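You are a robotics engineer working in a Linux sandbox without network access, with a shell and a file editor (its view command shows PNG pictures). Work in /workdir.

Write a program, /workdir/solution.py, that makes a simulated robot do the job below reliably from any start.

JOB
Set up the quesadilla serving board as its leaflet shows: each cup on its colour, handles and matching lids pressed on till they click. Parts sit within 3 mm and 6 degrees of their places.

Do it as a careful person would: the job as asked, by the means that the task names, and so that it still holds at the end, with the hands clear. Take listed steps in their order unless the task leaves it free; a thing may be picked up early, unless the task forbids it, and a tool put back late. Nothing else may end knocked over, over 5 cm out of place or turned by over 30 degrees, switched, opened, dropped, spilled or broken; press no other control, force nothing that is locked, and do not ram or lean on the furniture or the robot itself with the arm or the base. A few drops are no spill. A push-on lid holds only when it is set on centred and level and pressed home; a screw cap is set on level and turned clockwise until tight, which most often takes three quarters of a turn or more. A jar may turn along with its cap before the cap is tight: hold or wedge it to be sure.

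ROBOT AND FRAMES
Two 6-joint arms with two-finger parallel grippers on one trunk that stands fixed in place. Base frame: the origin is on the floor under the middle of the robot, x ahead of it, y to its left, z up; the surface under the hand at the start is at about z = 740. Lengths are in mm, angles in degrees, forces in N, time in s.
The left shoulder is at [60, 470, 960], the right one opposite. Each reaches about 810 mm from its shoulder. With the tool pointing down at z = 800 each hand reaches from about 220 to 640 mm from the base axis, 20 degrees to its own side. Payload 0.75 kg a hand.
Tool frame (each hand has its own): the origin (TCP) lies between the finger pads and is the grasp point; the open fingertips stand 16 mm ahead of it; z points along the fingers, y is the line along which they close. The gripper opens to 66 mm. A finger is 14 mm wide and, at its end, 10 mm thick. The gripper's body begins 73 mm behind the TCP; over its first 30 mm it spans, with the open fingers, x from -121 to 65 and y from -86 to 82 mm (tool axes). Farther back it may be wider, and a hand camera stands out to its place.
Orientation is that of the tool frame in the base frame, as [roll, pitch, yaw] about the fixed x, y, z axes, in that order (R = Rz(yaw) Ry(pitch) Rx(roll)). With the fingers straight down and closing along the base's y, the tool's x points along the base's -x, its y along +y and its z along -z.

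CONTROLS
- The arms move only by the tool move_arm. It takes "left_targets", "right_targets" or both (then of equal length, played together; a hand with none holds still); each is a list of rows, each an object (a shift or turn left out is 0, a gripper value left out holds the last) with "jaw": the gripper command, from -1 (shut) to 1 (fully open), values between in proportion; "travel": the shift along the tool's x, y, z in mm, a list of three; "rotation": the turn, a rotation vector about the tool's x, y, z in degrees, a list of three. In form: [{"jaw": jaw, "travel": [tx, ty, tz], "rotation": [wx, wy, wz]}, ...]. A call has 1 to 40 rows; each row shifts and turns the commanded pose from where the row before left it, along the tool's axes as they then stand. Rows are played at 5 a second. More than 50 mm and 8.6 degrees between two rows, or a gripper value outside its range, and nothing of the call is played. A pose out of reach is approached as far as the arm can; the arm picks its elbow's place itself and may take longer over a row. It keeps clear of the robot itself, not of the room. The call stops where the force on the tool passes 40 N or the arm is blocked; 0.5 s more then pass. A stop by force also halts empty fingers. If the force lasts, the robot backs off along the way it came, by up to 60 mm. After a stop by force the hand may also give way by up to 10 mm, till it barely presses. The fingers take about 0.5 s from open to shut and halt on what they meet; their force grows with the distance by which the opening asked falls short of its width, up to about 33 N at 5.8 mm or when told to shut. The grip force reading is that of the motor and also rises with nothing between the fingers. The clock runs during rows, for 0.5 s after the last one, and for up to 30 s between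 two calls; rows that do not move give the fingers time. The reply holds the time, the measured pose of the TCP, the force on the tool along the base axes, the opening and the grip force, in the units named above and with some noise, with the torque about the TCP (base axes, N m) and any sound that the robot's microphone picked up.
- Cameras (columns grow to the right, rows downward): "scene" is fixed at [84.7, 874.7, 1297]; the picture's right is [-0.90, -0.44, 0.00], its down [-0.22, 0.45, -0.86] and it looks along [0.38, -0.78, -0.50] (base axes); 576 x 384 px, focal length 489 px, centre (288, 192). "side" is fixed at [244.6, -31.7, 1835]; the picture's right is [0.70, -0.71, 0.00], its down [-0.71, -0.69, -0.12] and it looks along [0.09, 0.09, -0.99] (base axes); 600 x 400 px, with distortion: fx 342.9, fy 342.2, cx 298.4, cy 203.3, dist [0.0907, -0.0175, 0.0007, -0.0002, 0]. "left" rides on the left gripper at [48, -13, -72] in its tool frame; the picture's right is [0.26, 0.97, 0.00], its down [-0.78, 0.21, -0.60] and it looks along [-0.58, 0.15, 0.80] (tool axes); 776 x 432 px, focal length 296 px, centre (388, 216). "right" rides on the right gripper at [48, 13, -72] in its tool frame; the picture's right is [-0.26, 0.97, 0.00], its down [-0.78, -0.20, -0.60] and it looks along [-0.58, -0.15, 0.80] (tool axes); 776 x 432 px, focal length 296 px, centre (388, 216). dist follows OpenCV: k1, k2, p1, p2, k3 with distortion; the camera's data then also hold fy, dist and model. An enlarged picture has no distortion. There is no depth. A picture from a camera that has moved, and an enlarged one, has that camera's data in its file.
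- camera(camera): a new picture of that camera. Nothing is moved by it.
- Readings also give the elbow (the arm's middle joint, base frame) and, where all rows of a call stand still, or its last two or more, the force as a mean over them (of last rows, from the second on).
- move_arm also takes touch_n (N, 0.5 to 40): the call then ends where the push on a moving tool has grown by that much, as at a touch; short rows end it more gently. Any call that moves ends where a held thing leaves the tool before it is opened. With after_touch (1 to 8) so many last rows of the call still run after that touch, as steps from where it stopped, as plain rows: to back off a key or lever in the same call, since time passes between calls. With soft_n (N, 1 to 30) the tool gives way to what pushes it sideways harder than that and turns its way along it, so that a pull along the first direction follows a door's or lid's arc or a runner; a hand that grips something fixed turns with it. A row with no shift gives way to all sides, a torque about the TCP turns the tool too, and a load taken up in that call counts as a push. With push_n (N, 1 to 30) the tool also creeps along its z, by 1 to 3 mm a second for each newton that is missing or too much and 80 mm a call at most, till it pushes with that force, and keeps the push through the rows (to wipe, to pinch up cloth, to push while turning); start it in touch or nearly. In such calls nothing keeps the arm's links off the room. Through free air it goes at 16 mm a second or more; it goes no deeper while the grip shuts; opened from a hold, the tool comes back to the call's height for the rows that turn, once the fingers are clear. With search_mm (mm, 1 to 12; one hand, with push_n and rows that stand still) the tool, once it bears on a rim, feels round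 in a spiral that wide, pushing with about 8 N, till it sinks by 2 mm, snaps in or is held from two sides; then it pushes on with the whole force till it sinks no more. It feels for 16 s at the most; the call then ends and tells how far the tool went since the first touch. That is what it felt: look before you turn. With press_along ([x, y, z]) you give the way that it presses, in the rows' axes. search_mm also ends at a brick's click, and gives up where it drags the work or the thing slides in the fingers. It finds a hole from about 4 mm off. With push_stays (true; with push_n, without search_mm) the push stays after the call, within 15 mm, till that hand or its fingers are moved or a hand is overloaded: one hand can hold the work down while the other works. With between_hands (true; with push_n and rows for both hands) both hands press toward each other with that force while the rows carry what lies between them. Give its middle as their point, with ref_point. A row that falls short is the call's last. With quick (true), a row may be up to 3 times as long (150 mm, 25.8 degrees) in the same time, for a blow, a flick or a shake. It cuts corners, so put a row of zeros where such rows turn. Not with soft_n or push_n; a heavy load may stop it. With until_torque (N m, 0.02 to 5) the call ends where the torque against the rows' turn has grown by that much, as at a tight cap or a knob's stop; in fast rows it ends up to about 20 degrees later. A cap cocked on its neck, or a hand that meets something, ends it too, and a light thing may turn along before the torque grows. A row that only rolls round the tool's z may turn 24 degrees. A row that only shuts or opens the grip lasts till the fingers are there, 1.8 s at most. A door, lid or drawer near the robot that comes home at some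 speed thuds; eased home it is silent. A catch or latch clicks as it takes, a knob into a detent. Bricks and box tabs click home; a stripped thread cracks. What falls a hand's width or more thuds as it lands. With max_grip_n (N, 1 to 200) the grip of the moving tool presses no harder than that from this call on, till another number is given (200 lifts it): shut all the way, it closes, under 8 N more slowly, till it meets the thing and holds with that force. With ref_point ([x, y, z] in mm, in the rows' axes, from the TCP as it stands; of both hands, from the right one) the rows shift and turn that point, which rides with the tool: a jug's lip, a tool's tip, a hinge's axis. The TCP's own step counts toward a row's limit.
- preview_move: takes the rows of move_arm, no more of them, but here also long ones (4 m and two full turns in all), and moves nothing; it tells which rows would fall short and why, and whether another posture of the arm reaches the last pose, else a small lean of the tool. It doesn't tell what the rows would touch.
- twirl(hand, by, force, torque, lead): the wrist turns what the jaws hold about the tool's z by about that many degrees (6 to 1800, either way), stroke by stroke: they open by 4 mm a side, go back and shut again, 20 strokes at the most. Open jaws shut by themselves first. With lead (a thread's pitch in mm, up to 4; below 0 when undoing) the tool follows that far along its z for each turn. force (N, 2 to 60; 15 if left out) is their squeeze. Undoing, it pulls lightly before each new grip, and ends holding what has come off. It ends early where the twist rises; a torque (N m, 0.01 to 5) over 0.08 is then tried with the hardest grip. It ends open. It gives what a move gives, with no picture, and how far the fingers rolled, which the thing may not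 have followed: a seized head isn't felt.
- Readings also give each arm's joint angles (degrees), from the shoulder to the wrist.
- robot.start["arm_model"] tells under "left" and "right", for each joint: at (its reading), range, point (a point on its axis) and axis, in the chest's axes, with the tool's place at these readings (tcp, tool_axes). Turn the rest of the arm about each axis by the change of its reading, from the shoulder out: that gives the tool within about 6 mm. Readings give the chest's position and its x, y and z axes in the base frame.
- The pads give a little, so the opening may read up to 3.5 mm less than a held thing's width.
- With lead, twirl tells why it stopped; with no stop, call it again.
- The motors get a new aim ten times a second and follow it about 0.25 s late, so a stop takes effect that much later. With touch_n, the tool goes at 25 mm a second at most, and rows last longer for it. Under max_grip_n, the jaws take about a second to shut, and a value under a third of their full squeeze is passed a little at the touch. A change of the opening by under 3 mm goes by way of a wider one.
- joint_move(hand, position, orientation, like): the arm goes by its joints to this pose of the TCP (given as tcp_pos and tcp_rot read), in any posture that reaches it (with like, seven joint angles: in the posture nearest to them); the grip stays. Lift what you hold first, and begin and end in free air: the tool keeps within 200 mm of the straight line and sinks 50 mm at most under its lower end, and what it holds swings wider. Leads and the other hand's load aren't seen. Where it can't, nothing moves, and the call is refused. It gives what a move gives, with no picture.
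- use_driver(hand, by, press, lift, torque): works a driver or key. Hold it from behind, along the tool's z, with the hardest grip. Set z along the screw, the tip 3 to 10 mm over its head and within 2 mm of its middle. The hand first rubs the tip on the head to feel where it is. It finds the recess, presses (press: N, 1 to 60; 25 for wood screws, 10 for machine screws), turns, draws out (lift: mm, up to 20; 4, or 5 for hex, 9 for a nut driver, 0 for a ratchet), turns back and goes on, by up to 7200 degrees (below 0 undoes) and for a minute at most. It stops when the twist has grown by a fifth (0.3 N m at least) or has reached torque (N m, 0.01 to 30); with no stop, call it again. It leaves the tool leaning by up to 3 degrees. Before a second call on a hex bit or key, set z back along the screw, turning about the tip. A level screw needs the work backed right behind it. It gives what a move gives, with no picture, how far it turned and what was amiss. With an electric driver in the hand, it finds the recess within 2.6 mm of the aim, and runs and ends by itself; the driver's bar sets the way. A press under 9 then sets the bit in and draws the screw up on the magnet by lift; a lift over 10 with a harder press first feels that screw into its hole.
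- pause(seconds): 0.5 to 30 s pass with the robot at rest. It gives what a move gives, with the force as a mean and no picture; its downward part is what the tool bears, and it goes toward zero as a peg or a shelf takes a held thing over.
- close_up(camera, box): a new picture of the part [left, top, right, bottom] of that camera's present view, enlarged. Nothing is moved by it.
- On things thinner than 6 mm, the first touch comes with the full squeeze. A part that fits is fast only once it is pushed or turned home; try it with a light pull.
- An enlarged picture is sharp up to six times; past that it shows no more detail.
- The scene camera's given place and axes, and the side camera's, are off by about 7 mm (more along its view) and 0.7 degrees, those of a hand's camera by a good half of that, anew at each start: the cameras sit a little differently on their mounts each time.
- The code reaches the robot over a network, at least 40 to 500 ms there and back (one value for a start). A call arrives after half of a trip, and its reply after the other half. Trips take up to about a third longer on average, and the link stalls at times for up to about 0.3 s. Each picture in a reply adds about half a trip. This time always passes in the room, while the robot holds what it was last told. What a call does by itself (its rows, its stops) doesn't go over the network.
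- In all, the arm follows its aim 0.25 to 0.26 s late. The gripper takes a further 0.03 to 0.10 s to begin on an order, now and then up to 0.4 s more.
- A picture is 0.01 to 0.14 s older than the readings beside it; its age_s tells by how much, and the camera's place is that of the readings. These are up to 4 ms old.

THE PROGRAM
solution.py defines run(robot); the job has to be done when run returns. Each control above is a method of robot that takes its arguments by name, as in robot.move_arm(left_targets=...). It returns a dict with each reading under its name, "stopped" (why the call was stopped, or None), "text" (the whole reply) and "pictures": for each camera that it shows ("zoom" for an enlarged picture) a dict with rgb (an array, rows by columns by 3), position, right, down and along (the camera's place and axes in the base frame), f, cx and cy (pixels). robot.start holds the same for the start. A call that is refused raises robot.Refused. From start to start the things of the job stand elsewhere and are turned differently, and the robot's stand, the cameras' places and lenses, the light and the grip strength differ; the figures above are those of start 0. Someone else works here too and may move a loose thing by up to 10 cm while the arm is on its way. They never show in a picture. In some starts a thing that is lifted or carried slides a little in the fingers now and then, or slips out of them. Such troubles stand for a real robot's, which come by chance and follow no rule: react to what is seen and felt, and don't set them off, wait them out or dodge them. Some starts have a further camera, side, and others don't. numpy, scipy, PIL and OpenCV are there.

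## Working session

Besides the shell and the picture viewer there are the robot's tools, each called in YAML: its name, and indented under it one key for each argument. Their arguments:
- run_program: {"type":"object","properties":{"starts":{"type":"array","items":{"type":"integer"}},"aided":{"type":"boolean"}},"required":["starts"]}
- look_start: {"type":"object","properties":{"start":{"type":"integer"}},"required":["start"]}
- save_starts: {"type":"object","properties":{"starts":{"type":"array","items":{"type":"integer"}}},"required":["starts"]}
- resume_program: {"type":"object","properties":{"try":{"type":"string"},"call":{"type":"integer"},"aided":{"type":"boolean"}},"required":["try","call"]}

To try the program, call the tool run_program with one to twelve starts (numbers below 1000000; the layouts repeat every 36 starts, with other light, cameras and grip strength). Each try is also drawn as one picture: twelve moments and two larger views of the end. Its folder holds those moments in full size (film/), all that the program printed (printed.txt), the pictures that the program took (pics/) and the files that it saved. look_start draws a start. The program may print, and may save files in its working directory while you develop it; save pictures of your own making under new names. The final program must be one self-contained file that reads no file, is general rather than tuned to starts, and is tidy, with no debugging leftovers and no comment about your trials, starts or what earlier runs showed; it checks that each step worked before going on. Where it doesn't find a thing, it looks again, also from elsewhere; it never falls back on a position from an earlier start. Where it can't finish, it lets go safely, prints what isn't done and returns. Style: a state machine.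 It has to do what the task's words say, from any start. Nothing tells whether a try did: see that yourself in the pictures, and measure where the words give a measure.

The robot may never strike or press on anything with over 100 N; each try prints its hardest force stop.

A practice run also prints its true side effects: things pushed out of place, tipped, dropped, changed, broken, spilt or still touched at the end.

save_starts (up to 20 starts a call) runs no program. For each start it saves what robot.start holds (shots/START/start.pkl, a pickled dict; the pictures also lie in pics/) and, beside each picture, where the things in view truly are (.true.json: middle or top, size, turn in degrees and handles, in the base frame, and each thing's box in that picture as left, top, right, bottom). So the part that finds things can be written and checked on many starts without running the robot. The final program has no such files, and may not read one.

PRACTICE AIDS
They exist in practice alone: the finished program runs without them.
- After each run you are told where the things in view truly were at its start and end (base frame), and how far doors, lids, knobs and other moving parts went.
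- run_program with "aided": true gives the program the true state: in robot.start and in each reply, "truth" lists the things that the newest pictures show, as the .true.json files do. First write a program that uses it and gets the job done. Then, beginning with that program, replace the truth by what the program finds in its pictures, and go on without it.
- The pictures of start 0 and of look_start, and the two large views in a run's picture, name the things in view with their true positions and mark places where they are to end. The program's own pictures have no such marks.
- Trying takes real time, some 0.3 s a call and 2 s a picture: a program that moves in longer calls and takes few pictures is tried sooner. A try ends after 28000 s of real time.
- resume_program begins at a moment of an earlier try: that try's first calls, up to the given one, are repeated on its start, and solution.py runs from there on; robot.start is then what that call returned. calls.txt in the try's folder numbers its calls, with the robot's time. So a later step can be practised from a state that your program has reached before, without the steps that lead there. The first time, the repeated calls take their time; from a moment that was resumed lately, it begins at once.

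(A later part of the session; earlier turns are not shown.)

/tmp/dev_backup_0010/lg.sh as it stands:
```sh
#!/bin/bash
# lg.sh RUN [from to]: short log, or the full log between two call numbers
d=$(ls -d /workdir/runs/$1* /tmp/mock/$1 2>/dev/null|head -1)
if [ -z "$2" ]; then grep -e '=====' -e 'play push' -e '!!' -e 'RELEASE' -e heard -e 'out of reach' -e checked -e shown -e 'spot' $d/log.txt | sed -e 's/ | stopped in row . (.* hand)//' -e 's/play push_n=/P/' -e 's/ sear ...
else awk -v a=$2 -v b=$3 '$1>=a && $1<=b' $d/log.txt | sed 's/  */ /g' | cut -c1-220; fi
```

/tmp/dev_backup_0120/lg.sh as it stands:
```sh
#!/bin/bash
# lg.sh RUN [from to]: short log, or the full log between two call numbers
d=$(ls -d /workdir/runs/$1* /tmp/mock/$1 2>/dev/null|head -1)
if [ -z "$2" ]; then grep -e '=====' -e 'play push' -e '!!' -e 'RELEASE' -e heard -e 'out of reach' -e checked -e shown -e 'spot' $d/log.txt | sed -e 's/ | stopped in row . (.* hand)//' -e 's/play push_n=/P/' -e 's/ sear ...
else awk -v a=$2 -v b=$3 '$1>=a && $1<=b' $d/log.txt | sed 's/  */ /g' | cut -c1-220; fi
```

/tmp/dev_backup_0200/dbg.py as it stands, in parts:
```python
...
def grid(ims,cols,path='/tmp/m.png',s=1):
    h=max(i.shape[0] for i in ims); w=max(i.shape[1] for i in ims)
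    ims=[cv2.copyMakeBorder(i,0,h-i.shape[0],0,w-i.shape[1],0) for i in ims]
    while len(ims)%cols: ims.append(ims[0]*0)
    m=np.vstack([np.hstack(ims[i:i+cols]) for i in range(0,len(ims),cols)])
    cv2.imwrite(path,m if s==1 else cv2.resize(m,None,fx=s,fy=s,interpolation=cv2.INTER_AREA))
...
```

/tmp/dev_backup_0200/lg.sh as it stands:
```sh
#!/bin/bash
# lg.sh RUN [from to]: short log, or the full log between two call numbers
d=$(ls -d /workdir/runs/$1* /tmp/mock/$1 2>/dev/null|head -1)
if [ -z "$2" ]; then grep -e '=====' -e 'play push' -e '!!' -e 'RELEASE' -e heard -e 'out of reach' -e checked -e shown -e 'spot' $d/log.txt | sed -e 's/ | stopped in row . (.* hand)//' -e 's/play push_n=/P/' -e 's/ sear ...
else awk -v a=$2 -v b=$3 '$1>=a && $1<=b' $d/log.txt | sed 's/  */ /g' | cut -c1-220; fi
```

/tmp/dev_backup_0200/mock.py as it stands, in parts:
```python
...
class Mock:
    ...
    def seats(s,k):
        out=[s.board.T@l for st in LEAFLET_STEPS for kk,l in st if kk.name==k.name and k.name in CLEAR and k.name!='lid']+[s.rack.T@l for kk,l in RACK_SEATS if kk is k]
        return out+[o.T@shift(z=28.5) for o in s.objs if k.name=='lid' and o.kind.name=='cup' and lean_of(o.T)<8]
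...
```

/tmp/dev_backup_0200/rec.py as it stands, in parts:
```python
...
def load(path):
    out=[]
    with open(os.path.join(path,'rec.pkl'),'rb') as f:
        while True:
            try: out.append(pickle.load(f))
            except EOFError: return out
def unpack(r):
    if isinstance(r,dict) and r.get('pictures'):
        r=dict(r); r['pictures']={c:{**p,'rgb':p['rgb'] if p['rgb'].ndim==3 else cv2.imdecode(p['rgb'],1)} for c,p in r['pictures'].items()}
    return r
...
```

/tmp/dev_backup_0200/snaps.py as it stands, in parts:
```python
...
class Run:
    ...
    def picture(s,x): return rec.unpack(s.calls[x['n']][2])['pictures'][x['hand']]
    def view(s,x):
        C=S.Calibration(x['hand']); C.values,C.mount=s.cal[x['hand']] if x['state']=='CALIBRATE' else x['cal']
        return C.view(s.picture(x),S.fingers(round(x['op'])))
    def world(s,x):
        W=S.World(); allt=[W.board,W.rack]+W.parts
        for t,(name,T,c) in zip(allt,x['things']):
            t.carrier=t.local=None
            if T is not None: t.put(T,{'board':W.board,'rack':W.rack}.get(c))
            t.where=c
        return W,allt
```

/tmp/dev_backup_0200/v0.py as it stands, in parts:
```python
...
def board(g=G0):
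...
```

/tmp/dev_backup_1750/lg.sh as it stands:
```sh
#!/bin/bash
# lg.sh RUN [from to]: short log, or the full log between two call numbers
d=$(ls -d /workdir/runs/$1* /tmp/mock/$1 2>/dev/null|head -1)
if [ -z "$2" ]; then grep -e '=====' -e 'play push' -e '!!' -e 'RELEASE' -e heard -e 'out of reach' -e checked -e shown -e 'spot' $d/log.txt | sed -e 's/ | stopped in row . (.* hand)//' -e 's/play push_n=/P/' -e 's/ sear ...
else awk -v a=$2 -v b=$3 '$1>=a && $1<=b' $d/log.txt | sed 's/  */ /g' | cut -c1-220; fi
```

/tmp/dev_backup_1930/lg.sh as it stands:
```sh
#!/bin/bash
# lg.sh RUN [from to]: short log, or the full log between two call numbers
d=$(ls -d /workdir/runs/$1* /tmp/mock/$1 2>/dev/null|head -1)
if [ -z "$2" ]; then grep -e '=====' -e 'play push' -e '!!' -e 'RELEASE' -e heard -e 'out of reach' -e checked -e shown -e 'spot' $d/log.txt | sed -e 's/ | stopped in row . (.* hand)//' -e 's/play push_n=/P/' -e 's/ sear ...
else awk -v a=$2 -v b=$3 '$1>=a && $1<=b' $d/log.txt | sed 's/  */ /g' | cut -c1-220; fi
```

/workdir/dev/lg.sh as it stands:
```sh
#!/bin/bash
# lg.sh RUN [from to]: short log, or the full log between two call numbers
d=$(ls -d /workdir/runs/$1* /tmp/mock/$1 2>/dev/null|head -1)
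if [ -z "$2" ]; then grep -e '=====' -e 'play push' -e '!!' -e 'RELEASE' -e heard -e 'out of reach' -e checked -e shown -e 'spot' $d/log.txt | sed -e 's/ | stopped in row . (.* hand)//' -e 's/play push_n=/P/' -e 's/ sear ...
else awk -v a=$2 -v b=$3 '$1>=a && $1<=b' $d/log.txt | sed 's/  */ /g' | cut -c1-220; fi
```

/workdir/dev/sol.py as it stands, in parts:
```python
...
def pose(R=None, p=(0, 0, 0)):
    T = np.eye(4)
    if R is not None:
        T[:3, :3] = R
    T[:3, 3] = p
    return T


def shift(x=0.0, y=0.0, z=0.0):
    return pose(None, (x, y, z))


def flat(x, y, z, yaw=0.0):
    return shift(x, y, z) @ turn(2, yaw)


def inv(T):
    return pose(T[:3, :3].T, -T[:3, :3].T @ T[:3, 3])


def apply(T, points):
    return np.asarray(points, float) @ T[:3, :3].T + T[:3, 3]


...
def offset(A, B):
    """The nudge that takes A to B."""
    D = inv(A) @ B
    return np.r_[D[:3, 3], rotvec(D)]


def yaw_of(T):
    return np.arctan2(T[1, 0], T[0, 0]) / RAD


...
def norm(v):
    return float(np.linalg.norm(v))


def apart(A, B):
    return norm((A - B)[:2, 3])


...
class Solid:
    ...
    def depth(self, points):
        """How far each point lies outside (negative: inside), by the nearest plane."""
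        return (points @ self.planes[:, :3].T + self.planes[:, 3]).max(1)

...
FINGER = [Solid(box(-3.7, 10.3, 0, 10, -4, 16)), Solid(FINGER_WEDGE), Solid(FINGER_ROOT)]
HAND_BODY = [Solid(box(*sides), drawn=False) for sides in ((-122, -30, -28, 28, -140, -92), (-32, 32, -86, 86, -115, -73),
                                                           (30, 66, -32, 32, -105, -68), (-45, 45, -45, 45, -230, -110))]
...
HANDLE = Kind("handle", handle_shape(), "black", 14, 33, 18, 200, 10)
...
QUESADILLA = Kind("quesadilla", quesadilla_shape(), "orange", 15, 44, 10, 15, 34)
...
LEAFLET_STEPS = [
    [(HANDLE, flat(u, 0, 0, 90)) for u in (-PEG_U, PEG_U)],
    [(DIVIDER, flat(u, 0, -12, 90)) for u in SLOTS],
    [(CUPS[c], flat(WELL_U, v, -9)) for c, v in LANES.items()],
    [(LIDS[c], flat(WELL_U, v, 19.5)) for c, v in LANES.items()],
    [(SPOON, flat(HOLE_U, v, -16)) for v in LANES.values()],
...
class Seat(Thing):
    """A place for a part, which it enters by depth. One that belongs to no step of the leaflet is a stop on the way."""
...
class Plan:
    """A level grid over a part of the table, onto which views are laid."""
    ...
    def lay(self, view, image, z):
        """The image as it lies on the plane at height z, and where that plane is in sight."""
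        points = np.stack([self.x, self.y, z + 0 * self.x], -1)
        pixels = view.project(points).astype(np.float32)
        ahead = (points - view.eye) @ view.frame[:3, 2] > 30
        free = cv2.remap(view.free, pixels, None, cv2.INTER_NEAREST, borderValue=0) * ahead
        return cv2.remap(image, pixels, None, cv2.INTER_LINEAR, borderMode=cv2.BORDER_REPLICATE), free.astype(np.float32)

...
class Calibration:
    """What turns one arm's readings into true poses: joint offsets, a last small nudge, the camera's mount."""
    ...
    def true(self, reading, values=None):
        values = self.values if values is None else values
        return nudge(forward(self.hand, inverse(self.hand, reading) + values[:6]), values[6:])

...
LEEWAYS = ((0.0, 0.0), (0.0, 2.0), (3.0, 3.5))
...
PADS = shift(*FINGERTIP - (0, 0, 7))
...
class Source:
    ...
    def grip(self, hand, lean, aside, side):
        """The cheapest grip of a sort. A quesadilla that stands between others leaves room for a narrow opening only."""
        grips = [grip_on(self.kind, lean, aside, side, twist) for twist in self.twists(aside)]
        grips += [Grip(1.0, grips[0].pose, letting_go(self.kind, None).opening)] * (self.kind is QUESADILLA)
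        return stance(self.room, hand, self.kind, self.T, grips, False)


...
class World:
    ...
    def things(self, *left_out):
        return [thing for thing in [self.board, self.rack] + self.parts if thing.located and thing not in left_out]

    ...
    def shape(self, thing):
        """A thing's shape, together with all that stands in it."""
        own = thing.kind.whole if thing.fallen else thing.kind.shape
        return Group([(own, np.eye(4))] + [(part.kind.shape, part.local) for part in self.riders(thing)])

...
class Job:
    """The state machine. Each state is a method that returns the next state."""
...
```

View /tmp/m.png

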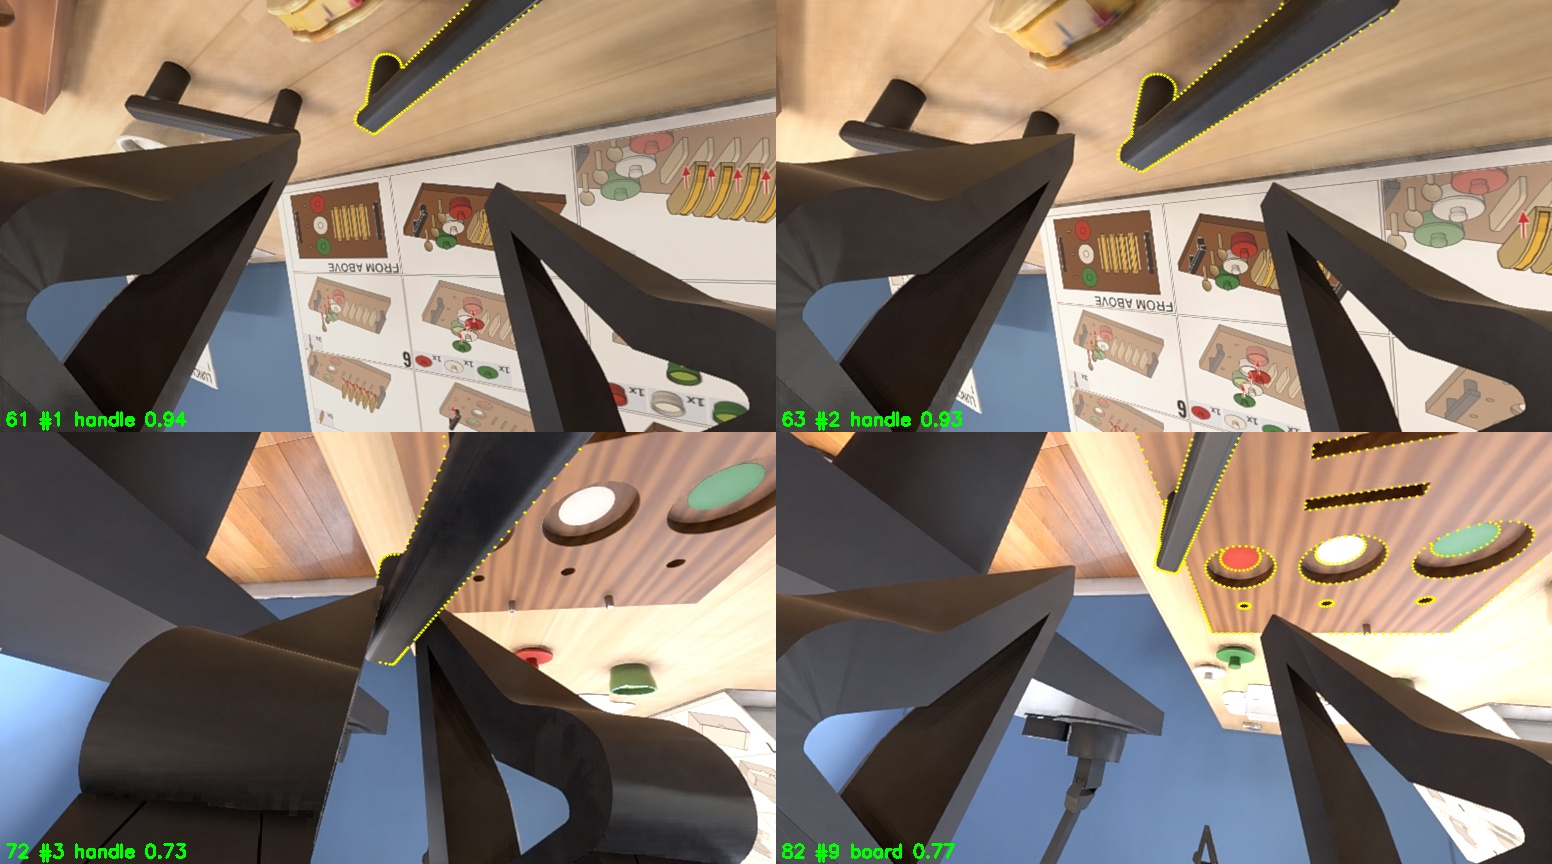

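```bash
cd /workdir/dev; bash lg.sh 036_start133 112 125; python - <<'E'
import snaps, sol as S, numpy as np, cv2, dbg
R=snaps.Run('/workdir/runs/036_start133')
out=[]
for x in R.snaps:
    if 60<x['n']<175:
        v=R.view(x)
        p=S.apply(S.inv(v.frame),(600,181,755))
        if p[2]>20 and abs(p[0]/p[2])<1.2 and abs(p[1]/p[2])<0.7: print(x['n'],x['hand'],p.round()); out.append(R.picture(x)['rgb'][...,::-1].copy()); cv2.putText(out[-1],str(x['n']),(10,420),0,1,(0,255,0),2)
dbg.grid(out[:8],2,s=0.9)
E
```

```text
112 move r 1 [430.4 -77.0 868.3] err [-2.0 -1.5 2.5] 0.4 Fz -3.1 op 66.3 
114 move r 11 [576.4 -5.8 834.6] err [-0.2 0.7 -1.9] 0.1 Fz 1.8 op 66.3 
115 fit 25 handle sup 0.91 seen 113 share 1.00 d [ 2.1 1.3 0.4 -0.0 -0.1 -0.2] at [633.6 50.0 740.4]
116 move r 3 [594.2 13.1 807.8] err [-0.3 0.1 -2.4] 0.6 Fz 1.9 op 66.3 
117 fit 26 handle sup 0.91 seen 102 share 1.00 d [-1.0 0.1 0.8 0.0 -0.1 0.0] at [632.8 49.4 740.8]
117 -- GRASP
118 play max_grip_n=200 [597.3 16.6 798.1] op 31.9 grip 0.1 F [-9.4 -7.2 2.5] 
118 move r 3 [598.9 17.5 799.6] err [-1.5 -0.9 -1.5] 0.6 Fz 2.5 op 31.9 
119 move r 4 [603.2 21.6 787.2] err [-0.5 -0.2 0.2] 0.5 Fz 2.9 op 31.9 
120 move r 3 [603.2 21.6 782.2] err [0.5 0.9 2.1] 0.3 Fz 2.8 op 31.9 
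121 play max_grip_n=200 [603.6 22.8 783.8] op 13.5 grip 33.4 F [5.1 4.1 2.7] 
122 move r 3 [603.6 22.8 791.8] err [-0.9 -1.2 -0.3] 0.8 Fz -3.7 op 13.5 
123 move r 5 [603.6 22.8 828.8] err [ 1.4 -1.7 -2.9] 0.8 Fz -4.0 op 13.5 
123 -- ALIGN
124 move r 14 [381.1 110.4 879.6] err [ 0.2 1.3 -2.1] 0.6 Fz 1.8 op 13.4 
125 fit 27 handle sup 0.82 seen 61 share 0.67 d [ 0.1 -0.3 0.7 -0.1 -0.6 -0.2] at [380.0 150.9 834.7]
125 fit 28 handle sup 0.79 seen 62 share 0.70 d [-0.4 -0.2 1.0 -0.1 -0.5 -0.2] at [379.9 150.3 835.0]
125 fit 29 board sup 0.86 seen 93 share 0.19 d [ 1.6 -1.6 -0.5 -0.1 -0.1 -0.2] at [453.4 66.4 763.5]
87 right [-124.   -9.  337.]
89 right [-129.   15.  307.]
97 right [ 255. -117.  236.]
99 right [259. -69. 220.]
111 right [ 257. -117.  263.]
115 right [125. -94. 224.]
117 right [125. -68. 196.]
125 right [-228.  -75.  197.]
127 right [-216.  -16.  194.]
135 right [-218.  -61.  235.]
140 left [225. -53. 206.]
150 left [-71.  31. 264.]
152 left [-69.  60. 224.]
162 left [-68.  31. 264.]
166 left [-118.   13.  257.]
168 left [-119.   35.  224.]
```

View /tmp/m.png

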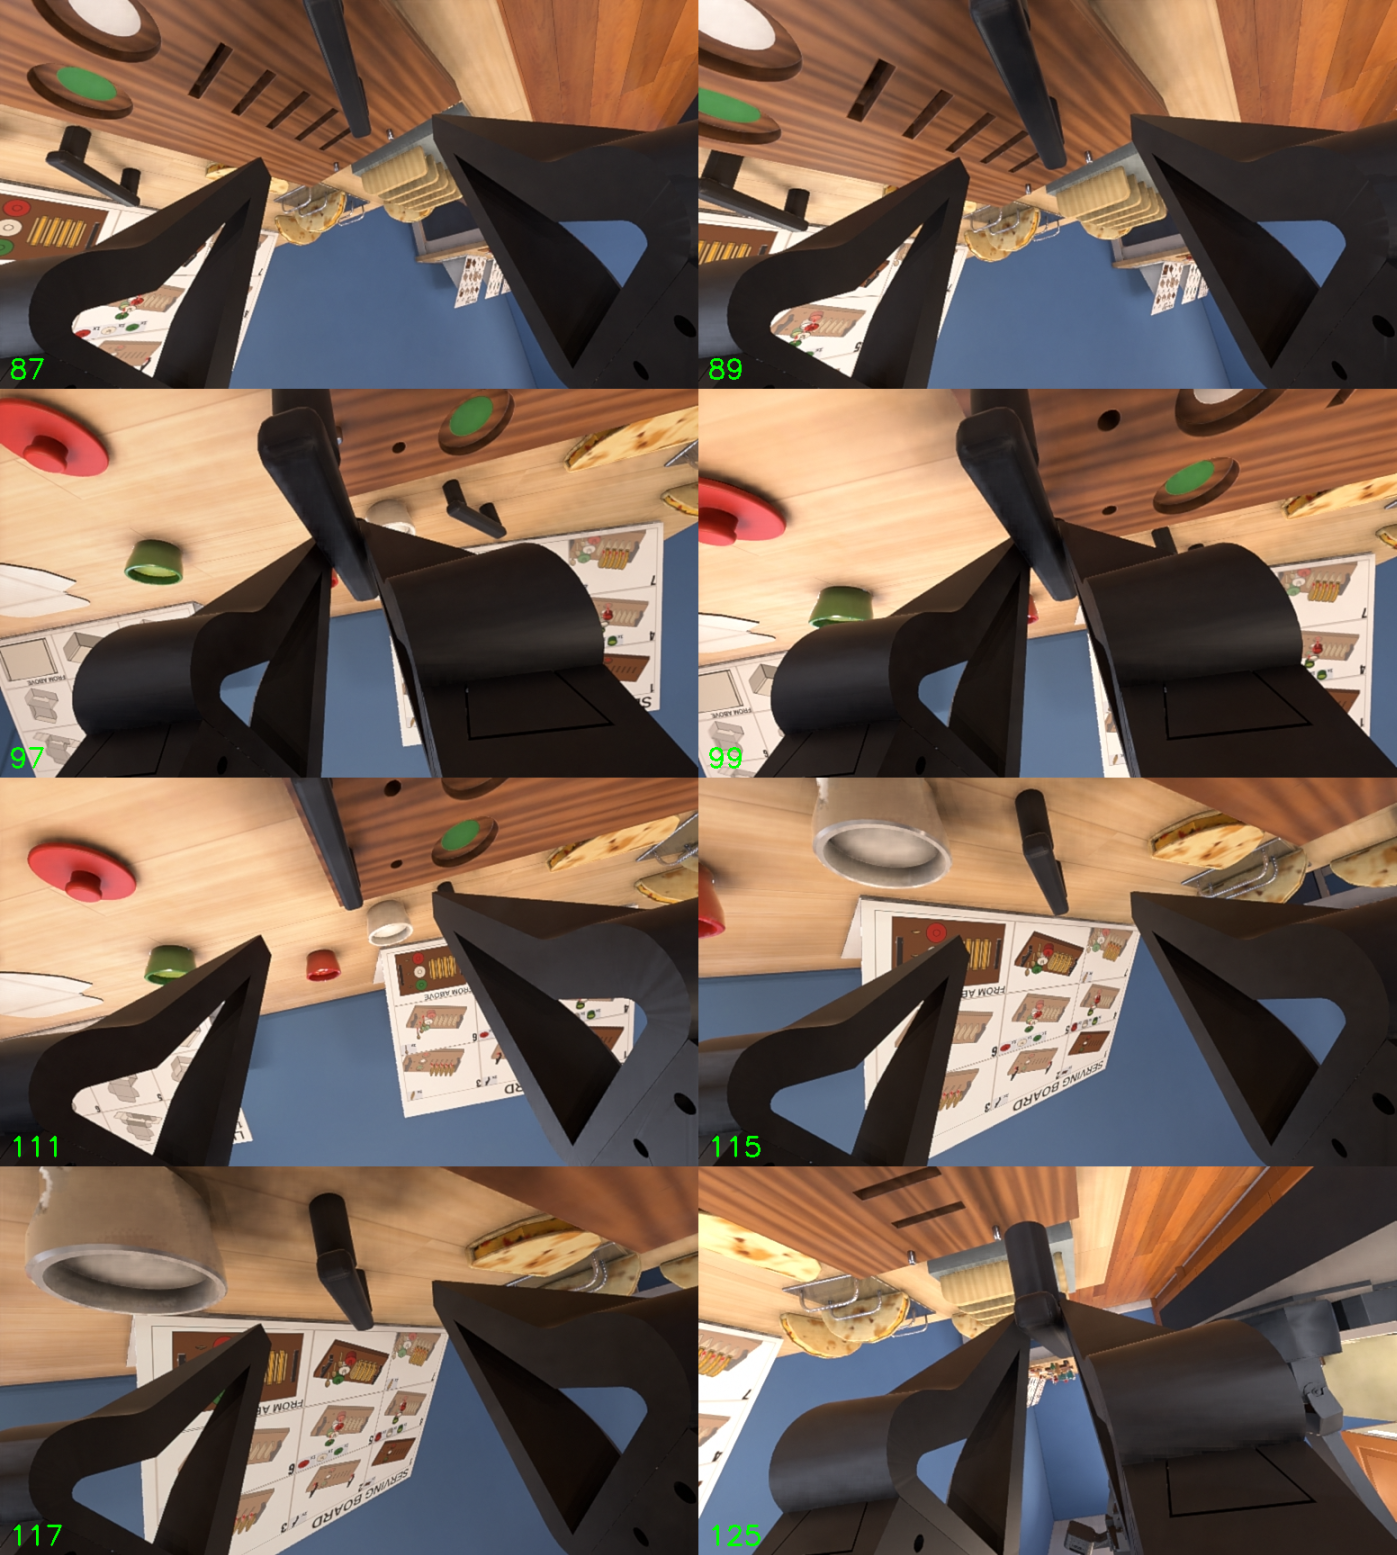

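```bash
cd /workdir/dev; cat > t30.py <<'E'
import snaps, sol as S, numpy as np
from sol import *
np.set_printoptions(suppress=True,precision=1,linewidth=200)
R=snaps.Run('/workdir/runs/036_start133')
x=R.by[63]; W,allt=R.world(x); h=allt[x['part']]
x2=R.by[72]; held=inv(x2['things'][x2['part']][1])@x2['tool']
print('handle',h.T[:3,3],yaw_of(h.T),'held',held[:3,3],(held@PADS)[:3,3])
q=min([p for p in W.things() if p.kind is QUESADILLA],key=lambda p:apart(p.T,h.T)); print('q',q.T[:3,3],yaw_of(q.T))
import rec
C=S.Calibration('left'); C.values,C.mount=x['cal']
cloud=apply(q.T,q.kind.shape.skin)
for n in range(62,72):
    c=R.calls[n]; r=rec.unpack(c[2])
    if 'left_tcp_pos' not in r: continue
    T=C.true(pose(Rotation.from_euler('xyz',r['left_tcp_rot'],degrees=True).as_matrix(),r['left_tcp_pos'])); op=r['left_opening']
    P=apply(inv(T),cloud); m=np.c_[P[:,0],np.abs(P[:,1])-op/2,P[:,2]]
    H=T@inv(held) if n>=67 else h.T
    print(n,c[0],T[:3,3],op,'finger',[round(s.depth(m).min(),1) for s in FINGER],'body',[round(s.depth(P).min(),1) for s in HAND_BODY],'handle',round(min(s.depth(apply(inv(H),cloud)).min() for s in HANDLE.shape.solids),1),H[:3,3],round(yaw_of(H)))
E
python t30.py; sed -n 1,200p p1_geom.py | grep -n "class Solid" -A60
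```

```text
handle [661.2 177.8 739.8] 106.81435881183621 held [-15.8   0.   41.4] [-17.8  -0.   32. ]
q [615.3 181.  740.3] 90.00609007855698
62 move_arm [661.1 169.3 809.8] 66.1 finger [np.float64(12.3), np.float64(15.7), np.float64(35.0)] body [np.float64(82.3), np.float64(60.5), np.float64(55.5), np.float64(97.5)] handle 16.5 [661.2 177.8 739.8] 107
64 move_arm [663.3 166.4 800.9] 46.1 finger [np.float64(11.5), np.float64(12.3), np.float64(27.8)] body [np.float64(74.8), np.float64(51.1), np.float64(46.1), np.float64(88.1)] handle 16.5 [661.2 177.8 739.8] 107
65 move_arm [663.  163.1 786.6] 46.1 finger [np.float64(6.3), np.float64(4.2), np.float64(15.3)] body [np.float64(64.8), np.float64(38.0), np.float64(33.0), np.float64(75.0)] handle 16.5 [661.2 177.8 739.8] 107
66 move_arm [664.5 159.4 781.5] 46.1 finger [np.float64(6.2), np.float64(3.2), np.float64(11.1)] body [np.float64(61.0), np.float64(31.3), np.float64(26.3), np.float64(68.3)] handle 16.5 [661.2 177.8 739.8] 107
67 move_arm [666.4 162.2 781.8] 46.1 finger [np.float64(8.0), np.float64(3.1), np.float64(11.2)] body [np.float64(61.1), np.float64(32.0), np.float64(27.0), np.float64(69.0)] handle -2.8 [656.1 174.  740.4] 131
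68 move_arm [666.4 163.3 781.1] 12.9 finger [np.float64(15.7), np.float64(5.7), np.float64(10.2)] body [np.float64(60.9), np.float64(31.9), np.float64(26.9), np.float64(68.9)] handle -2.3 [656.1 175.3 739.7] 131
69 move_arm [667.8 164.3 792.9] 12.9 finger [np.float64(17.5), np.float64(13.6), np.float64(20.8)] body [np.float64(69.1), np.float64(41.5), np.float64(36.5), np.float64(78.5)] handle -1.3 [657.8 176.4 751.5] 131
70 move_arm [665.1 165.2 826.6] 12.9 finger [np.float64(27.0), np.float64(31.9), np.float64(51.0)] body [np.float64(93.6), np.float64(71.8), np.float64(66.8), np.float64(108.8)] handle 0.9 [654.9 177.3 785.2] 131
71 move_arm [373.9  92.4 878.8] 12.9 finger [np.float64(174.0), np.float64(171.6), np.float64(168.0)] body [np.float64(214.3), np.float64(152.3), np.float64(136.5), np.float64(139.9)] handle 168.2 [381.5 106.4 837.4] 63
132:class Solid:
133-    """A convex piece: its corners, its planes, and samples along its edges."""
134-
135-    def __init__(self, points, step=2.0, drawn=True):
136-        points = np.asarray(points, float)
137-        hull = ConvexHull(points)
138-        self.corners = points[hull.vertices]
139-        self.planes = np.unique(hull.equations.round(4), axis=0)
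140-        self.centre = (self.corners.min(0) + self.corners.max(0)) / 2
141-        self.radius = np.linalg.norm(self.corners - self.centre, axis=1).max()
142-        rows = []
143-        for i, facet in enumerate(hull.simplices if drawn else []):
144-            for k, j in enumerate(hull.neighbors[i]):
145-                n1, n2 = hull.equations[i, :3], hull.equations[j, :3]
146-                if j > i and n1 @ n2 < 0.9995:
147-                    a, b = points[np.delete(facet, k)]
148-                    count = max(1, round(norm(b - a) / step))
149-                    rows += [np.r_[a + (b - a) * (m + 0.5) / count, unit(b - a), n1, n2, norm(b - a) / count / step]
150-                             for m in range(count)]
151-        self.edges = np.array(rows).reshape(-1, 13)
152-        self.struts = points[np.vstack([hull.simplices[:, :2], hull.simplices[:, 1:], hull.simplices[:, ::2]])]
153-
154-    def depth(self, points):
155-        """How far each point lies outside (negative: inside), by the nearest plane."""
156-        return (points @ self.planes[:, :3].T + self.planes[:, 3]).max(1)
157-
158-    def hides(self, eye, points, margin):
159-        """Which points are hidden from the eye by this piece, grown by the margin."""
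160-        rays = points - eye
161-        along = np.clip(rays @ (self.centre - eye) / (rays * rays).sum(1), 0, 1)
162-        near = np.linalg.norm(eye + along[:, None] * rays - self.centre, axis=1) < self.radius + margin + 1
163-        if near.any():
164-            start = self.planes[:, :3] @ eye + self.planes[:, 3] - margin
165-            slope = rays[near] @ self.planes[:, :3].T
166-            t = -start / np.where(np.abs(slope) < 1e-9, 1e-9, slope)
167-            enter = np.where(slope < 0, t, 0).max(1)
168-            near[near] = enter < np.where(slope >= 0, t, 1).min(1).clip(None, 1)
169-        return near
170-
171-
172-def box(x0, x1, y0, y1, z0, z1):
173-    return np.array([(x, y, z) for x in (x0, x1) for y in (y0, y1) for z in (z0, z1)], float)
174-
175-
176-def ring(radius, count):
177-    a = np.arange(count) * 2 * np.pi / count
178-    return np.c_[radius * np.cos(a), radius * np.sin(a), 0 * a]
179-
180-
181-def lathe(profile, sides=32, x=0.0, y=0.0):
182-    a = np.arange(sides) * 2 * np.pi / sides
183-    grow = 2 / (1 + np.cos(np.pi / sides))
184-    return np.vstack([np.c_[x + r * grow * np.cos(a), y + r * grow * np.sin(a), z + 0 * a] for r, z in profile])
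185-
186-
187-def slab(outline, thickness):
188-    """An outline in the x-z plane, thickened along y."""
189-    return np.array([(x, y, z) for x, z in outline for y in (-thickness / 2, thickness / 2)], float)
190-
191-
192-def loop(points, step, contrast=(0, 0, 0), weight=1.0, trim=0.0):
```

```bash
cd /workdir/dev; cat > t31.py <<'E'
import snaps, sol as S, numpy as np, time
from sol import *
from tworld import R as RB
np.set_printoptions(suppress=True,precision=1,linewidth=200)
R=snaps.Run('/workdir/runs/036_start133')
x=R.by[61]; W,allt=R.world(x); h=allt[x['part']]
q=min([p for p in W.things() if p.kind is QUESADILLA],key=lambda p:apart(p.T,h.T)); print('q',q.T[:3,3],yaw_of(q.T),'h',h.T[:3,3],yaw_of(h.T))
cloud=apply(q.T,q.kind.shape.skin); print(len(cloud))
for aside in (0,18,-18,36,-36):
    print(aside,[ (tw,round(float(min(s.depth(apply(inv(h.T@flat(aside,0,0,tw)@shift(-aside)),cloud)).min() for s in HANDLE.shape.solids)),1)) for tw in (0,12,24,36)])
J=Job(RB); J.world=W; J.seats=[Seat(kind, local, W.board, kind.depth, n) for n, step in enumerate(LEAFLET_STEPS) for kind, local in step]
import pickle; L=pickle.load(open('/tmp/lay.pkl','rb')); W.bare=L[25][1]; mid=W.board.T[1,3]; W.plan=Plan(220,780,mid-540,mid+440,3.0)
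parts=[p for p in W.things() if p.kind is HANDLE]
for goal in J.seats[:2]:
  for lw in LEEWAYS:
    for f in (J.plan_taking,J.plan_clearing):
        J.goal=goal; t=time.time(); ok=f(parts,lw)
        print(goal.local[0,3],lw,f.__name__,ok and (J.part.kind.title,J.part.T[:2,3],J.seat.T[:2,3],J.carry.hand,J.carry.lean,round(J.carry.cost,1),(J.carry.held@PADS)[:2,3],round(norm(offset(J.carry.held,J.carry.grip.pose)[3:]))),round(time.time()-t))
E
python t31.py; grep -n "skin" p1_geom.py
```

```text
q [615.3 181.  740.3] 90.00609007855698 h [661.9 179.  739.7] 106.90942813690157
1132
0 [(0, 17.3), (12, 6.8), (24, 1.4), (36, -3.2)]
18 [(0, 17.3), (12, 9.5), (24, 5.9), (36, 3.4)]
-18 [(0, 17.3), (12, 4.2), (24, -2.9), (36, -5.6)]
36 [(0, 17.3), (12, 12.9), (24, 10.7), (36, 9.9)]
-36 [(0, 17.3), (12, 1.8), (24, -5.6), (36, -5.1)]
-143.0 (0.0, 0.0) plan_taking ('handle', array([661.9, 179. ]), array([523.2, 157.9]), 'left', 32, np.float64(15.2), array([-18.,   0.]), 24) 6
-143.0 (0.0, 0.0) plan_clearing False 9
-143.0 (0.0, 2.0) plan_taking ('handle', array([661.9, 179. ]), array([523.2, 157.9]), 'left', 32, np.float64(15.2), array([-18.,   0.]), 24) 5
-143.0 (0.0, 2.0) plan_clearing ('white cup', array([627.8, -41.5]), array([ 637. , -206.6]), 'right', 40, np.float64(6.9), array([0., 0.]), 0) 5
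-143.0 (3.0, 3.5) plan_taking ('handle', array([661.9, 179. ]), array([448.4, 212.2]), 'left', 40, np.float64(13.4), array([0., 0.]), 0) 4
-143.0 (3.0, 3.5) plan_clearing ('white cup', array([627.8, -41.5]), array([ 637. , -206.6]), 'right', 40, np.float64(6.9), array([0., 0.]), 0) 5
143.0 (0.0, 0.0) plan_taking ('handle', array([661.9, 179. ]), array([381.6, 105.7]), 'left', 32, np.float64(15.3), array([-18.,   0.]), 24) 7
143.0 (0.0, 0.0) plan_clearing False 15
143.0 (0.0, 2.0) plan_taking ('handle', array([661.9, 179. ]), array([381.6, 105.7]), 'left', 32, np.float64(15.3), array([-18.,   0.]), 24) 9
143.0 (0.0, 2.0) plan_clearing ('white cup', array([627.8, -41.5]), array([ 637. , -206.6]), 'right', 40, np.float64(6.9), array([0., 0.]), 0) 11
143.0 (3.0, 3.5) plan_taking ('handle', array([661.9, 179. ]), array([381.6, 105.7]), 'left', -32, np.float64(10.8), array([36.,  0.]), 0) 9
143.0 (3.0, 3.5) plan_clearing ('white cup', array([627.8, -41.5]), array([ 637. , -206.6]), 'right', 40, np.float64(6.9), array([0., 0.]), 0) 12
221:    def skin(self):
```

```bash
cd /workdir/dev; bash lg.sh 036_start163 720 807 | grep -v "^7[0-9][0-9] --" | cut -c1-190
```

```text
720 move r 2 [366.4 133.3 801.1] err [-0.9 -0.2 1.1] 0.4 Fz 2.0 op 30.9 
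721 play max_grip_n=22 [366.0 133.2 801.3] op 6.4 grip 24.0 F [-5.7 -8.1 2.0] 
722 move r 3 [366.0 133.2 809.3] err [0.6 1.2 1.1] 0.4 Fz -4.1 op 6.4 
723 move r 5 [366.0 133.2 846.3] err [ 0.1 -0.4 1.5] 0.3 Fz -2.6 op 6.4 
724 move r 17 [ 437.3 -237.8 895.8] err [ 2.9 -1.2 4.5] 0.4 Fz 2.3 op 6.4 
725 fit 304 spoon sup 0.73 seen 53 share 0.47 d [ 2.1 0.8 -1.1 0.3 -0.7 3.0] at [ 440.4 -233.9 845.3]
725 fit 305 spoon sup 0.74 seen 54 share 0.48 d [ 2.4 0.7 -0.9 0.5 1.4 -1.1] at [ 440.3 -234.2 845.5]
725 fit 306 board sup 0.64 seen 279 share 0.50 d [-2.0 -0.3 -0.8 0.0 -0.2 0.1] at [ 436.4 -127.4 763.2]
726 move r 9 [ 436.7 -234.1 831.0] err [ 1.6 -1.3 1.2] 0.7 Fz 2.4 op 6.4 
727 fit 307 spoon sup 0.79 seen 54 share 0.47 d [ 0.3 0.7 -0.0 0.4 0.2 8.4] at [ 438.5 -230.5 776.8]
727 fit 308 spoon sup 0.80 seen 57 share 0.50 d [ 0.1 0.8 -0.1 0.5 2.2 3.9] at [ 438.5 -230.3 776.6]
727 fit 309 board sup 0.62 seen 205 share 0.42 d [-0.7 -0.7 0.1 0.0 -0.1 0.3] at [ 435.7 -126.6 764.1]
728 move r 3 [ 436.8 -232.9 826.7] err [-1.7 1.3 0.3] 0.1 Fz 1.2 op 6.4 
729 move r 2 [ 436.8 -232.9 823.7] err [-1.2 0.4 0.0] 0.3 Fz 1.2 op 6.4 
730 move r 1 [ 436.8 -232.9 823.7] err [-1.0 0.4 0.0] 0.3 Fz 0.8 op 6.4 
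731 move r 1 [ 436.8 -232.9 823.7] err [1.4 0.4 0.2] 0.4 Fz 1.7 op 6.4 
732 move r 1 [ 436.8 -232.9 823.7] err [1.2 0.5 0.1] 0.5 Fz 1.2 op 6.4 
733 move r 2 [ 436.8 -232.9 823.7] err [-1.0 -0.1 -1.6] 0.4 Fz 0.7 op 6.4 
734 move r 1 [ 436.8 -232.9 822.1] err [-1.8 -1.3 -0.9] 0.4 Fz 1.6 op 6.4 
735 move r 4 [ 436.8 -232.9 817.2] err [-0.2 -0.1 2.3] 0.2 Fz 4.3 op 6.4 
736 play push_n=3 [ 437.0 -232.6 819.5] op 6.4 grip 23.9 F [-3.3 -3.3 6.4] 
737 play push_n=7 search_mm=3.0 [ 436.1 -229.4 802.3] op 6.3 grip 24.0 F [-2.1 -0.1 1.0] the right went: [-0.9, 2.9, -17.1] | stopped in row 3 (right hand): sank
738 fit 310 spoon sup 0.82 seen 23 share 0.20 d [ 0.3 0.2 0.1 -0.2 0.5 7.0] at [ 436.7 -224.0 747.1]
738 fit 311 spoon sup 0.66 seen 25 share 0.22 d [-2.5 -0.0 7.1 -0.3 9.3 1.9] at [ 436.4 -221.3 754.1]
738 fit 312 board sup 0.53 seen 113 share 0.26 d [-1.5 0.3 0.0 0.1 -0.2 0.2] at [ 436.0 -125.1 764.0]
738 fit 313 board sup 0.54 seen 114 share 0.26 d [-1.9 0.2 0.0 0.0 -0.2 0.5] at [ 436.0 -124.7 764.0]
738 !! INSERT: the spoon does not go down into its place
740 move r 3 [ 436.1 -229.4 810.3] err [-0.6 -0.6 -1.6] 0.6 Fz -3.3 op 6.6 
741 move r 5 [ 436.1 -229.4 842.3] err [-1.3 -0.8 -1.5] 0.5 Fz -3.9 op 6.6 
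742 move r 3 [ 434.8 -230.2 904.4] err [-0.6 -1.2 -1.6] 0.5 Fz -3.0 op 6.7 
744 move r 19 [419.4 -89.6 939.4] err [ 0.6 0.3 -2.5] 0.4 Fz 0.6 op 6.7 
746 move l 1 [ 340.5 499.9 1032.5] err [0.1 0.4 0.9] 0.3 Fz -2.2 op 66.1 
748 move l 25 [436.4 106.7 953.5] err [-0.3 0.1 0.9] 0.4 Fz 1.5 op 66.1 
750 move l 25 [ 340.0 500.0 1030.0] err [-0.7 0.4 0.5] 0.3 Fz -1.8 op 66.1 
750 fingers sup 0.91 seen 118 [-1.1 0.1 0.1 0.0 0.4 0.0]
750 fit 314 spoon sup 0.84 seen 125 share 0.56 d [ 6.9 -0.2 1.4 -0.5 -6.1 10.2] at [416.6 -90.8 883.4]
750 fit 315 spoon sup 0.77 seen 125 share 0.55 d [ 18.4 0.2 5.4 -0.6 -21.0 9.1] at [416.6 -91.1 883.4]
750 fit 316 spoon sup 0.84 seen 125 share 0.55 d [-5.2 -0.5 0.5 -0.2 8.7 8.7] at [416.5 -90.5 883.4]
750 fit 317 spoon sup 0.55 seen 114 share 0.51 d [ 26.9 -0.1 8.2 0.1 -24.9 1.3] at [420.1 -90.9 880.6]
750 fit 318 spoon sup 0.78 seen 126 share 0.56 d [-16.9 -0.8 3.1 -0.1 23.8 5.2] at [416.3 -90.2 883.9]
750 shown spoon [ 6.9 -0.4 1.4 0.2 -6.2 -0.0]
751 move r 1 [420.1 -88.1 936.7] err [0.1 1.1 0.8] 0.3 Fz -1.5 op 6.7 
753 move r 21 [ 438.0 -229.4 896.5] err [ 3.4 -0.4 -0.7] 0.4 Fz 2.5 op 6.7 
754 fit 319 spoon sup 0.80 seen 61 share 0.53 d [-0.3 -0.4 -0.1 -0.5 0.8 3.9] at [ 440.6 -226.7 842.1]
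754 fit 320 spoon sup 0.80 seen 62 share 0.53 d [-0.4 -0.4 0.1 -0.3 2.9 1.3] at [ 440.5 -226.7 842.2]
754 fit 321 board sup 0.63 seen 274 share 0.50 d [ 1.9 0.3 -0.6 0.0 -0.2 -0.6] at [ 436.3 -127.0 763.4]
755 move r 9 [ 436.9 -231.0 830.1] err [ 1.6 0.1 -0.3] 0.5 Fz 2.5 op 6.7 
756 fit 322 spoon sup 0.83 seen 60 share 0.53 d [ 0.2 -0.3 -0.3 -0.4 0.3 5.5] at [ 438.4 -228.2 775.6]
756 fit 323 spoon sup 0.84 seen 62 share 0.54 d [-0.3 -0.3 -0.3 -0.2 2.3 3.0] at [ 438.5 -227.7 775.5]
756 fit 324 board sup 0.59 seen 223 share 0.47 d [-0.5 -0.6 0.2 0.0 -0.1 0.3] at [ 435.7 -126.4 764.2]
757 move r 3 [ 436.9 -230.0 826.1] err [-0.5 -1.0 -0.2] 0.6 Fz 2.0 op 6.7 
758 move r 2 [ 436.9 -230.0 823.1] err [-1.9 1.1 0.1] 0.1 Fz 1.9 op 6.7 
759 move r 1 [ 436.9 -230.0 823.1] err [-0.4 0.4 -0.7] 0.1 Fz 1.3 op 6.7 
760 move r 4 [ 436.9 -230.0 816.6] err [2.8 0.6 2.1] 0.5 Fz 6.0 op 6.7 
761 play push_n=3 [ 440.1 -229.2 818.7] op 6.7 grip 24.1 F [-3.6 -1.6 5.3] 
762 play push_n=7 search_mm=3.5 [ 440.1 -229.5 814.6] op 6.7 grip 24.3 F [-3.1 -0.8 5.8] the right went: [-0.1, -0.1, -4.3]
763 play touch_n=0.5 [ 440.3 -228.5 814.4] op 6.7 grip 23.9 F [2.6 2.1 1.2] stopped in row 2 (right hand): the force on the tool changed by as much as was asked; the commanded pose now lies 
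764 fit 325 spoon sup 0.75 seen 42 share 0.37 d [ 0.6 0.4 -0.0 0.0 -0.1 2.3] at [ 441.3 -226.6 760.2]
764 fit 326 spoon sup 0.76 seen 36 share 0.32 d [ 3.1 0.2 4.3 0.1 -2.3 -0.1] at [ 441.0 -229.1 764.5]
764 fit 327 board sup 0.53 seen 176 share 0.40 d [-0.5 -0.4 0.5 -0.0 -0.2 0.5] at [ 435.3 -126.0 764.5]
764 fit 328 board sup 0.54 seen 177 share 0.40 d [-0.9 -0.9 0.4 -0.0 -0.1 0.9] at [ 434.8 -125.5 764.4]
764 !! INSERT: the spoon does not go down into its place
766 move r 3 [ 439.9 -228.6 822.4] err [-0.3 -1.3 2.0] 0.8 Fz -3.5 op 6.7 
767 move r 5 [ 439.9 -228.6 854.4] err [-2.7 -1.5 -1.0] 1.3 Fz -3.1 op 6.7 
768 move r 2 [ 437.2 -230.1 903.7] err [-2.7 -2.2 -1.0] 1.3 Fz -3.4 op 6.7 
770 move r 20 [421.9 -89.7 938.7] err [ 1.0 1.6 -1.9] 0.5 Fz 0.0 op 6.7 
772 move l 1 [ 340.8 501.1 1032.0] err [0.0 1.4 0.3] 0.1 Fz -2.9 op 66.1 
774 move l 25 [437.1 108.0 954.3] err [-0.4 1.1 -0.5] 0.5 Fz 1.4 op 66.1 
776 move l 25 [ 340.0 500.0 1030.0] err [-1.4 -0.6 1.8] 0.3 Fz -3.4 op 66.1 
776 fingers sup 0.93 seen 118 [-0.8 0.1 0.4 0.0 0.4 0.0]
776 fit 329 spoon sup 0.87 seen 125 share 0.55 d [ 7.7 0.1 4.9 -0.2 -10.2 5.3] at [416.5 -89.4 887.7]
776 fit 330 spoon sup 0.50 seen 130 share 0.58 d [ 20.3 0.7 2.7 -0.1 -22.9 6.1] at [416.2 -90.0 880.2]
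776 fit 331 spoon sup 0.89 seen 124 share 0.54 d [-3.6 -0.0 2.9 -0.1 4.8 3.7] at [416.5 -89.3 887.7]
776 fit 332 spoon sup 0.49 seen 115 share 0.51 d [ 25.4 1.0 3.5 0.5 -24.2 0.1] at [424.7 -90.2 876.4]
776 fit 333 spoon sup 0.78 seen 127 share 0.56 d [-14.8 -0.6 4.1 -0.1 19.6 9.5] at [416.4 -88.7 888.3]
776 shown spoon [ 7.7 -0.3 4.9 0.2 -10.2 0.0]
777 move r 1 [423.2 -86.7 937.1] err [1.1 1.8 1.2] 0.7 Fz 0.4 op 6.7 
779 move r 21 [ 437.5 -230.4 893.1] err [ 2.7 -0.5 -0.8] 0.5 Fz 1.8 op 6.7 
780 fit 334 spoon sup 0.63 seen 56 share 0.50 d [ 0.5 0.2 -0.2 -0.1 0.1 5.3] at [ 439.8 -228.3 842.8]
780 fit 335 spoon sup 0.64 seen 61 share 0.52 d [-2.7 0.5 -2.8 0.3 5.2 4.3] at [ 440.1 -225.1 840.1]
780 fit 336 board sup 0.59 seen 224 share 0.42 d [ 0.4 1.0 -0.4 0.0 -0.1 -0.6] at [ 436.3 -126.3 763.6]
781 move r 9 [ 437.0 -230.2 826.6] err [2.3 0.4 0.1] 0.6 Fz 1.7 op 6.7 
782 fit 337 spoon sup 0.77 seen 49 share 0.45 d [-0.3 -0.0 -0.1 -0.2 0.5 5.4] at [ 439.4 -227.1 776.7]
782 fit 338 spoon sup 0.81 seen 49 share 0.42 d [-2.3 0.1 -3.2 -0.0 4.1 3.9] at [ 439.5 -225.1 773.6]
782 fit 339 board sup 0.50 seen 240 share 0.57 d [ 0.0 -0.4 0.6 -0.0 0.0 0.1] at [ 435.9 -126.4 764.6]
782 fit 340 board sup 0.51 seen 244 share 0.58 d [-0.7 -1.3 0.6 -0.0 -0.1 1.4] at [ 435.0 -125.7 764.6]
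783 move r 3 [ 436.8 -230.2 822.5] err [-0.2 -0.2 0.1] 0.4 Fz 1.5 op 6.7 
784 move r 2 [ 436.8 -230.2 819.5] err [-1.0 -0.3 -0.3] 0.4 Fz 2.3 op 6.7 
785 move r 1 [ 436.8 -230.2 819.2] err [ 1.0 0.0 -0.7] 0.4 Fz 1.2 op 6.7 
786 move r 4 [ 436.8 -230.2 813.0] err [0.7 0.2 2.2] 0.4 Fz 2.9 op 6.7 
787 play push_n=3 [ 438.6 -229.3 815.3] op 6.7 grip 24.0 F [-3.6 -0.4 5.3] 
788 play push_n=7 search_mm=4.0 [ 434.1 -230.0 796.7] op 6.7 grip 24.2 F [-0.4 0.3 0.5] the right went: [-4.9, -1.1, -18.3] | heard: pop | stopped in row 3 (right hand): sank
789 fit 341 spoon sup 0.84 seen 25 share 0.21 d [ 0.6 0.4 0.8 0.2 -0.4 -0.8] at [ 436.6 -227.7 747.9]
789 fit 342 spoon sup 0.95 seen 27 share 0.24 d [ 3.2 0.1 3.1 0.0 -1.3 0.4] at [ 436.2 -230.3 750.2]
789 fit 343 board sup 0.54 seen 78 share 0.54 d [ 0.5 -0.6 0.9 0.0 -0.4 -0.2] at [ 435.3 -126.8 764.9]
789 fit 344 board sup 0.58 seen 77 share 0.54 d [ 0.4 -0.9 1.0 0.0 -0.4 -0.1] at [ 435.0 -126.8 765.0]
790 move r 2 [ 435.4 -230.2 799.0] err [-1.4 0.0 -2.2] 0.1 Fz -0.3 op 6.7 
791 move r 1 [ 435.4 -230.2 796.8] err [-1.1 -0.0 0.1] 0.3 Fz 1.3 op 6.7 
793 move r 3 [ 434.3 -230.2 805.1] err [ 0.0 -0.4 0.5] 0.6 Fz -2.4 op 30.8 
794 move r 4 [ 434.3 -230.2 827.6] err [ 0.6 -0.6 0.7] 0.3 Fz -3.3 op 30.8 
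795 move r 32 [ 436.0 -234.6 827.2] err [-1.3 -0.4 2.5] 0.2 Fz -3.1 op 30.8 
796 move r 2 [ 436.0 -234.6 827.2] err [-1.0 -0.1 3.1] 0.2 Fz 1.6 op 30.8 
797 move r 2 [ 436.0 -234.6 827.2] err [ 0.5 -1.1 1.8] 0.3 Fz 2.5 op 30.8 
798 play max_grip_n=10 [ 435.5 -235.9 827.6] op 4.1 grip 10.6 F [ 3.0 0.3 -0.1] 
800 move r 3 [ 435.2 -236.0 835.6] err [-1.6 -0.1 -1.9] 0.6 Fz -2.5 op 31.5 
801 move r 4 [ 435.2 -236.0 859.6] err [ 0.5 -0.8 -2.5] 0.6 Fz -3.7 op 31.5 
802 move r 3 [ 435.4 -267.8 886.2] err [ 1.0 0.5 -1.9] 0.4 Fz -3.1 op 66.3 
802 -- CHECK
803 fit 345 board sup 0.61 seen 494 share 0.87 d [ 0.2 0.6 -0.8 0.0 -0.2 0.0] at [ 435.9 -127.0 763.2]
804 move r 1 [ 435.9 -264.0 885.3] err [-0.4 -2.1 -0.6] 0.3 Fz -2.3 op 66.3 
806 move r 10 [ 448.6 -202.3 879.8] err [ 1.4 0.7 -1.9] 0.4 Fz -0.4 op 66.3 
807 fit 346 board sup 0.64 seen 520 share 0.86 d [ 2.5 0.3 -0.3 0.0 0.0 0.2] at [ 436.3 -129.5 763.7]
807 fit 347 spoon sup 0.83 seen 127 share 0.85 d [-0.2 -0.1 0.1 1.1 -4.8 -0.8] at [ 437.3 -234.2 747.8]
807 fit 348 spoon sup 0.84 seen 127 share 0.85 d [-0.2 -0.1 0.2 1.0 -5.0 -0.7] at [ 437.3 -234.2 747.9]
807 checked spoon [-0.2 -0.1 0.1 1.1 -4.8 -0.8] NOT OK 
807 ===== handle from [ 438.0 -272.6 763.7] to [143.0 0.0] right cost 6.7 lean 32 open 32
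```

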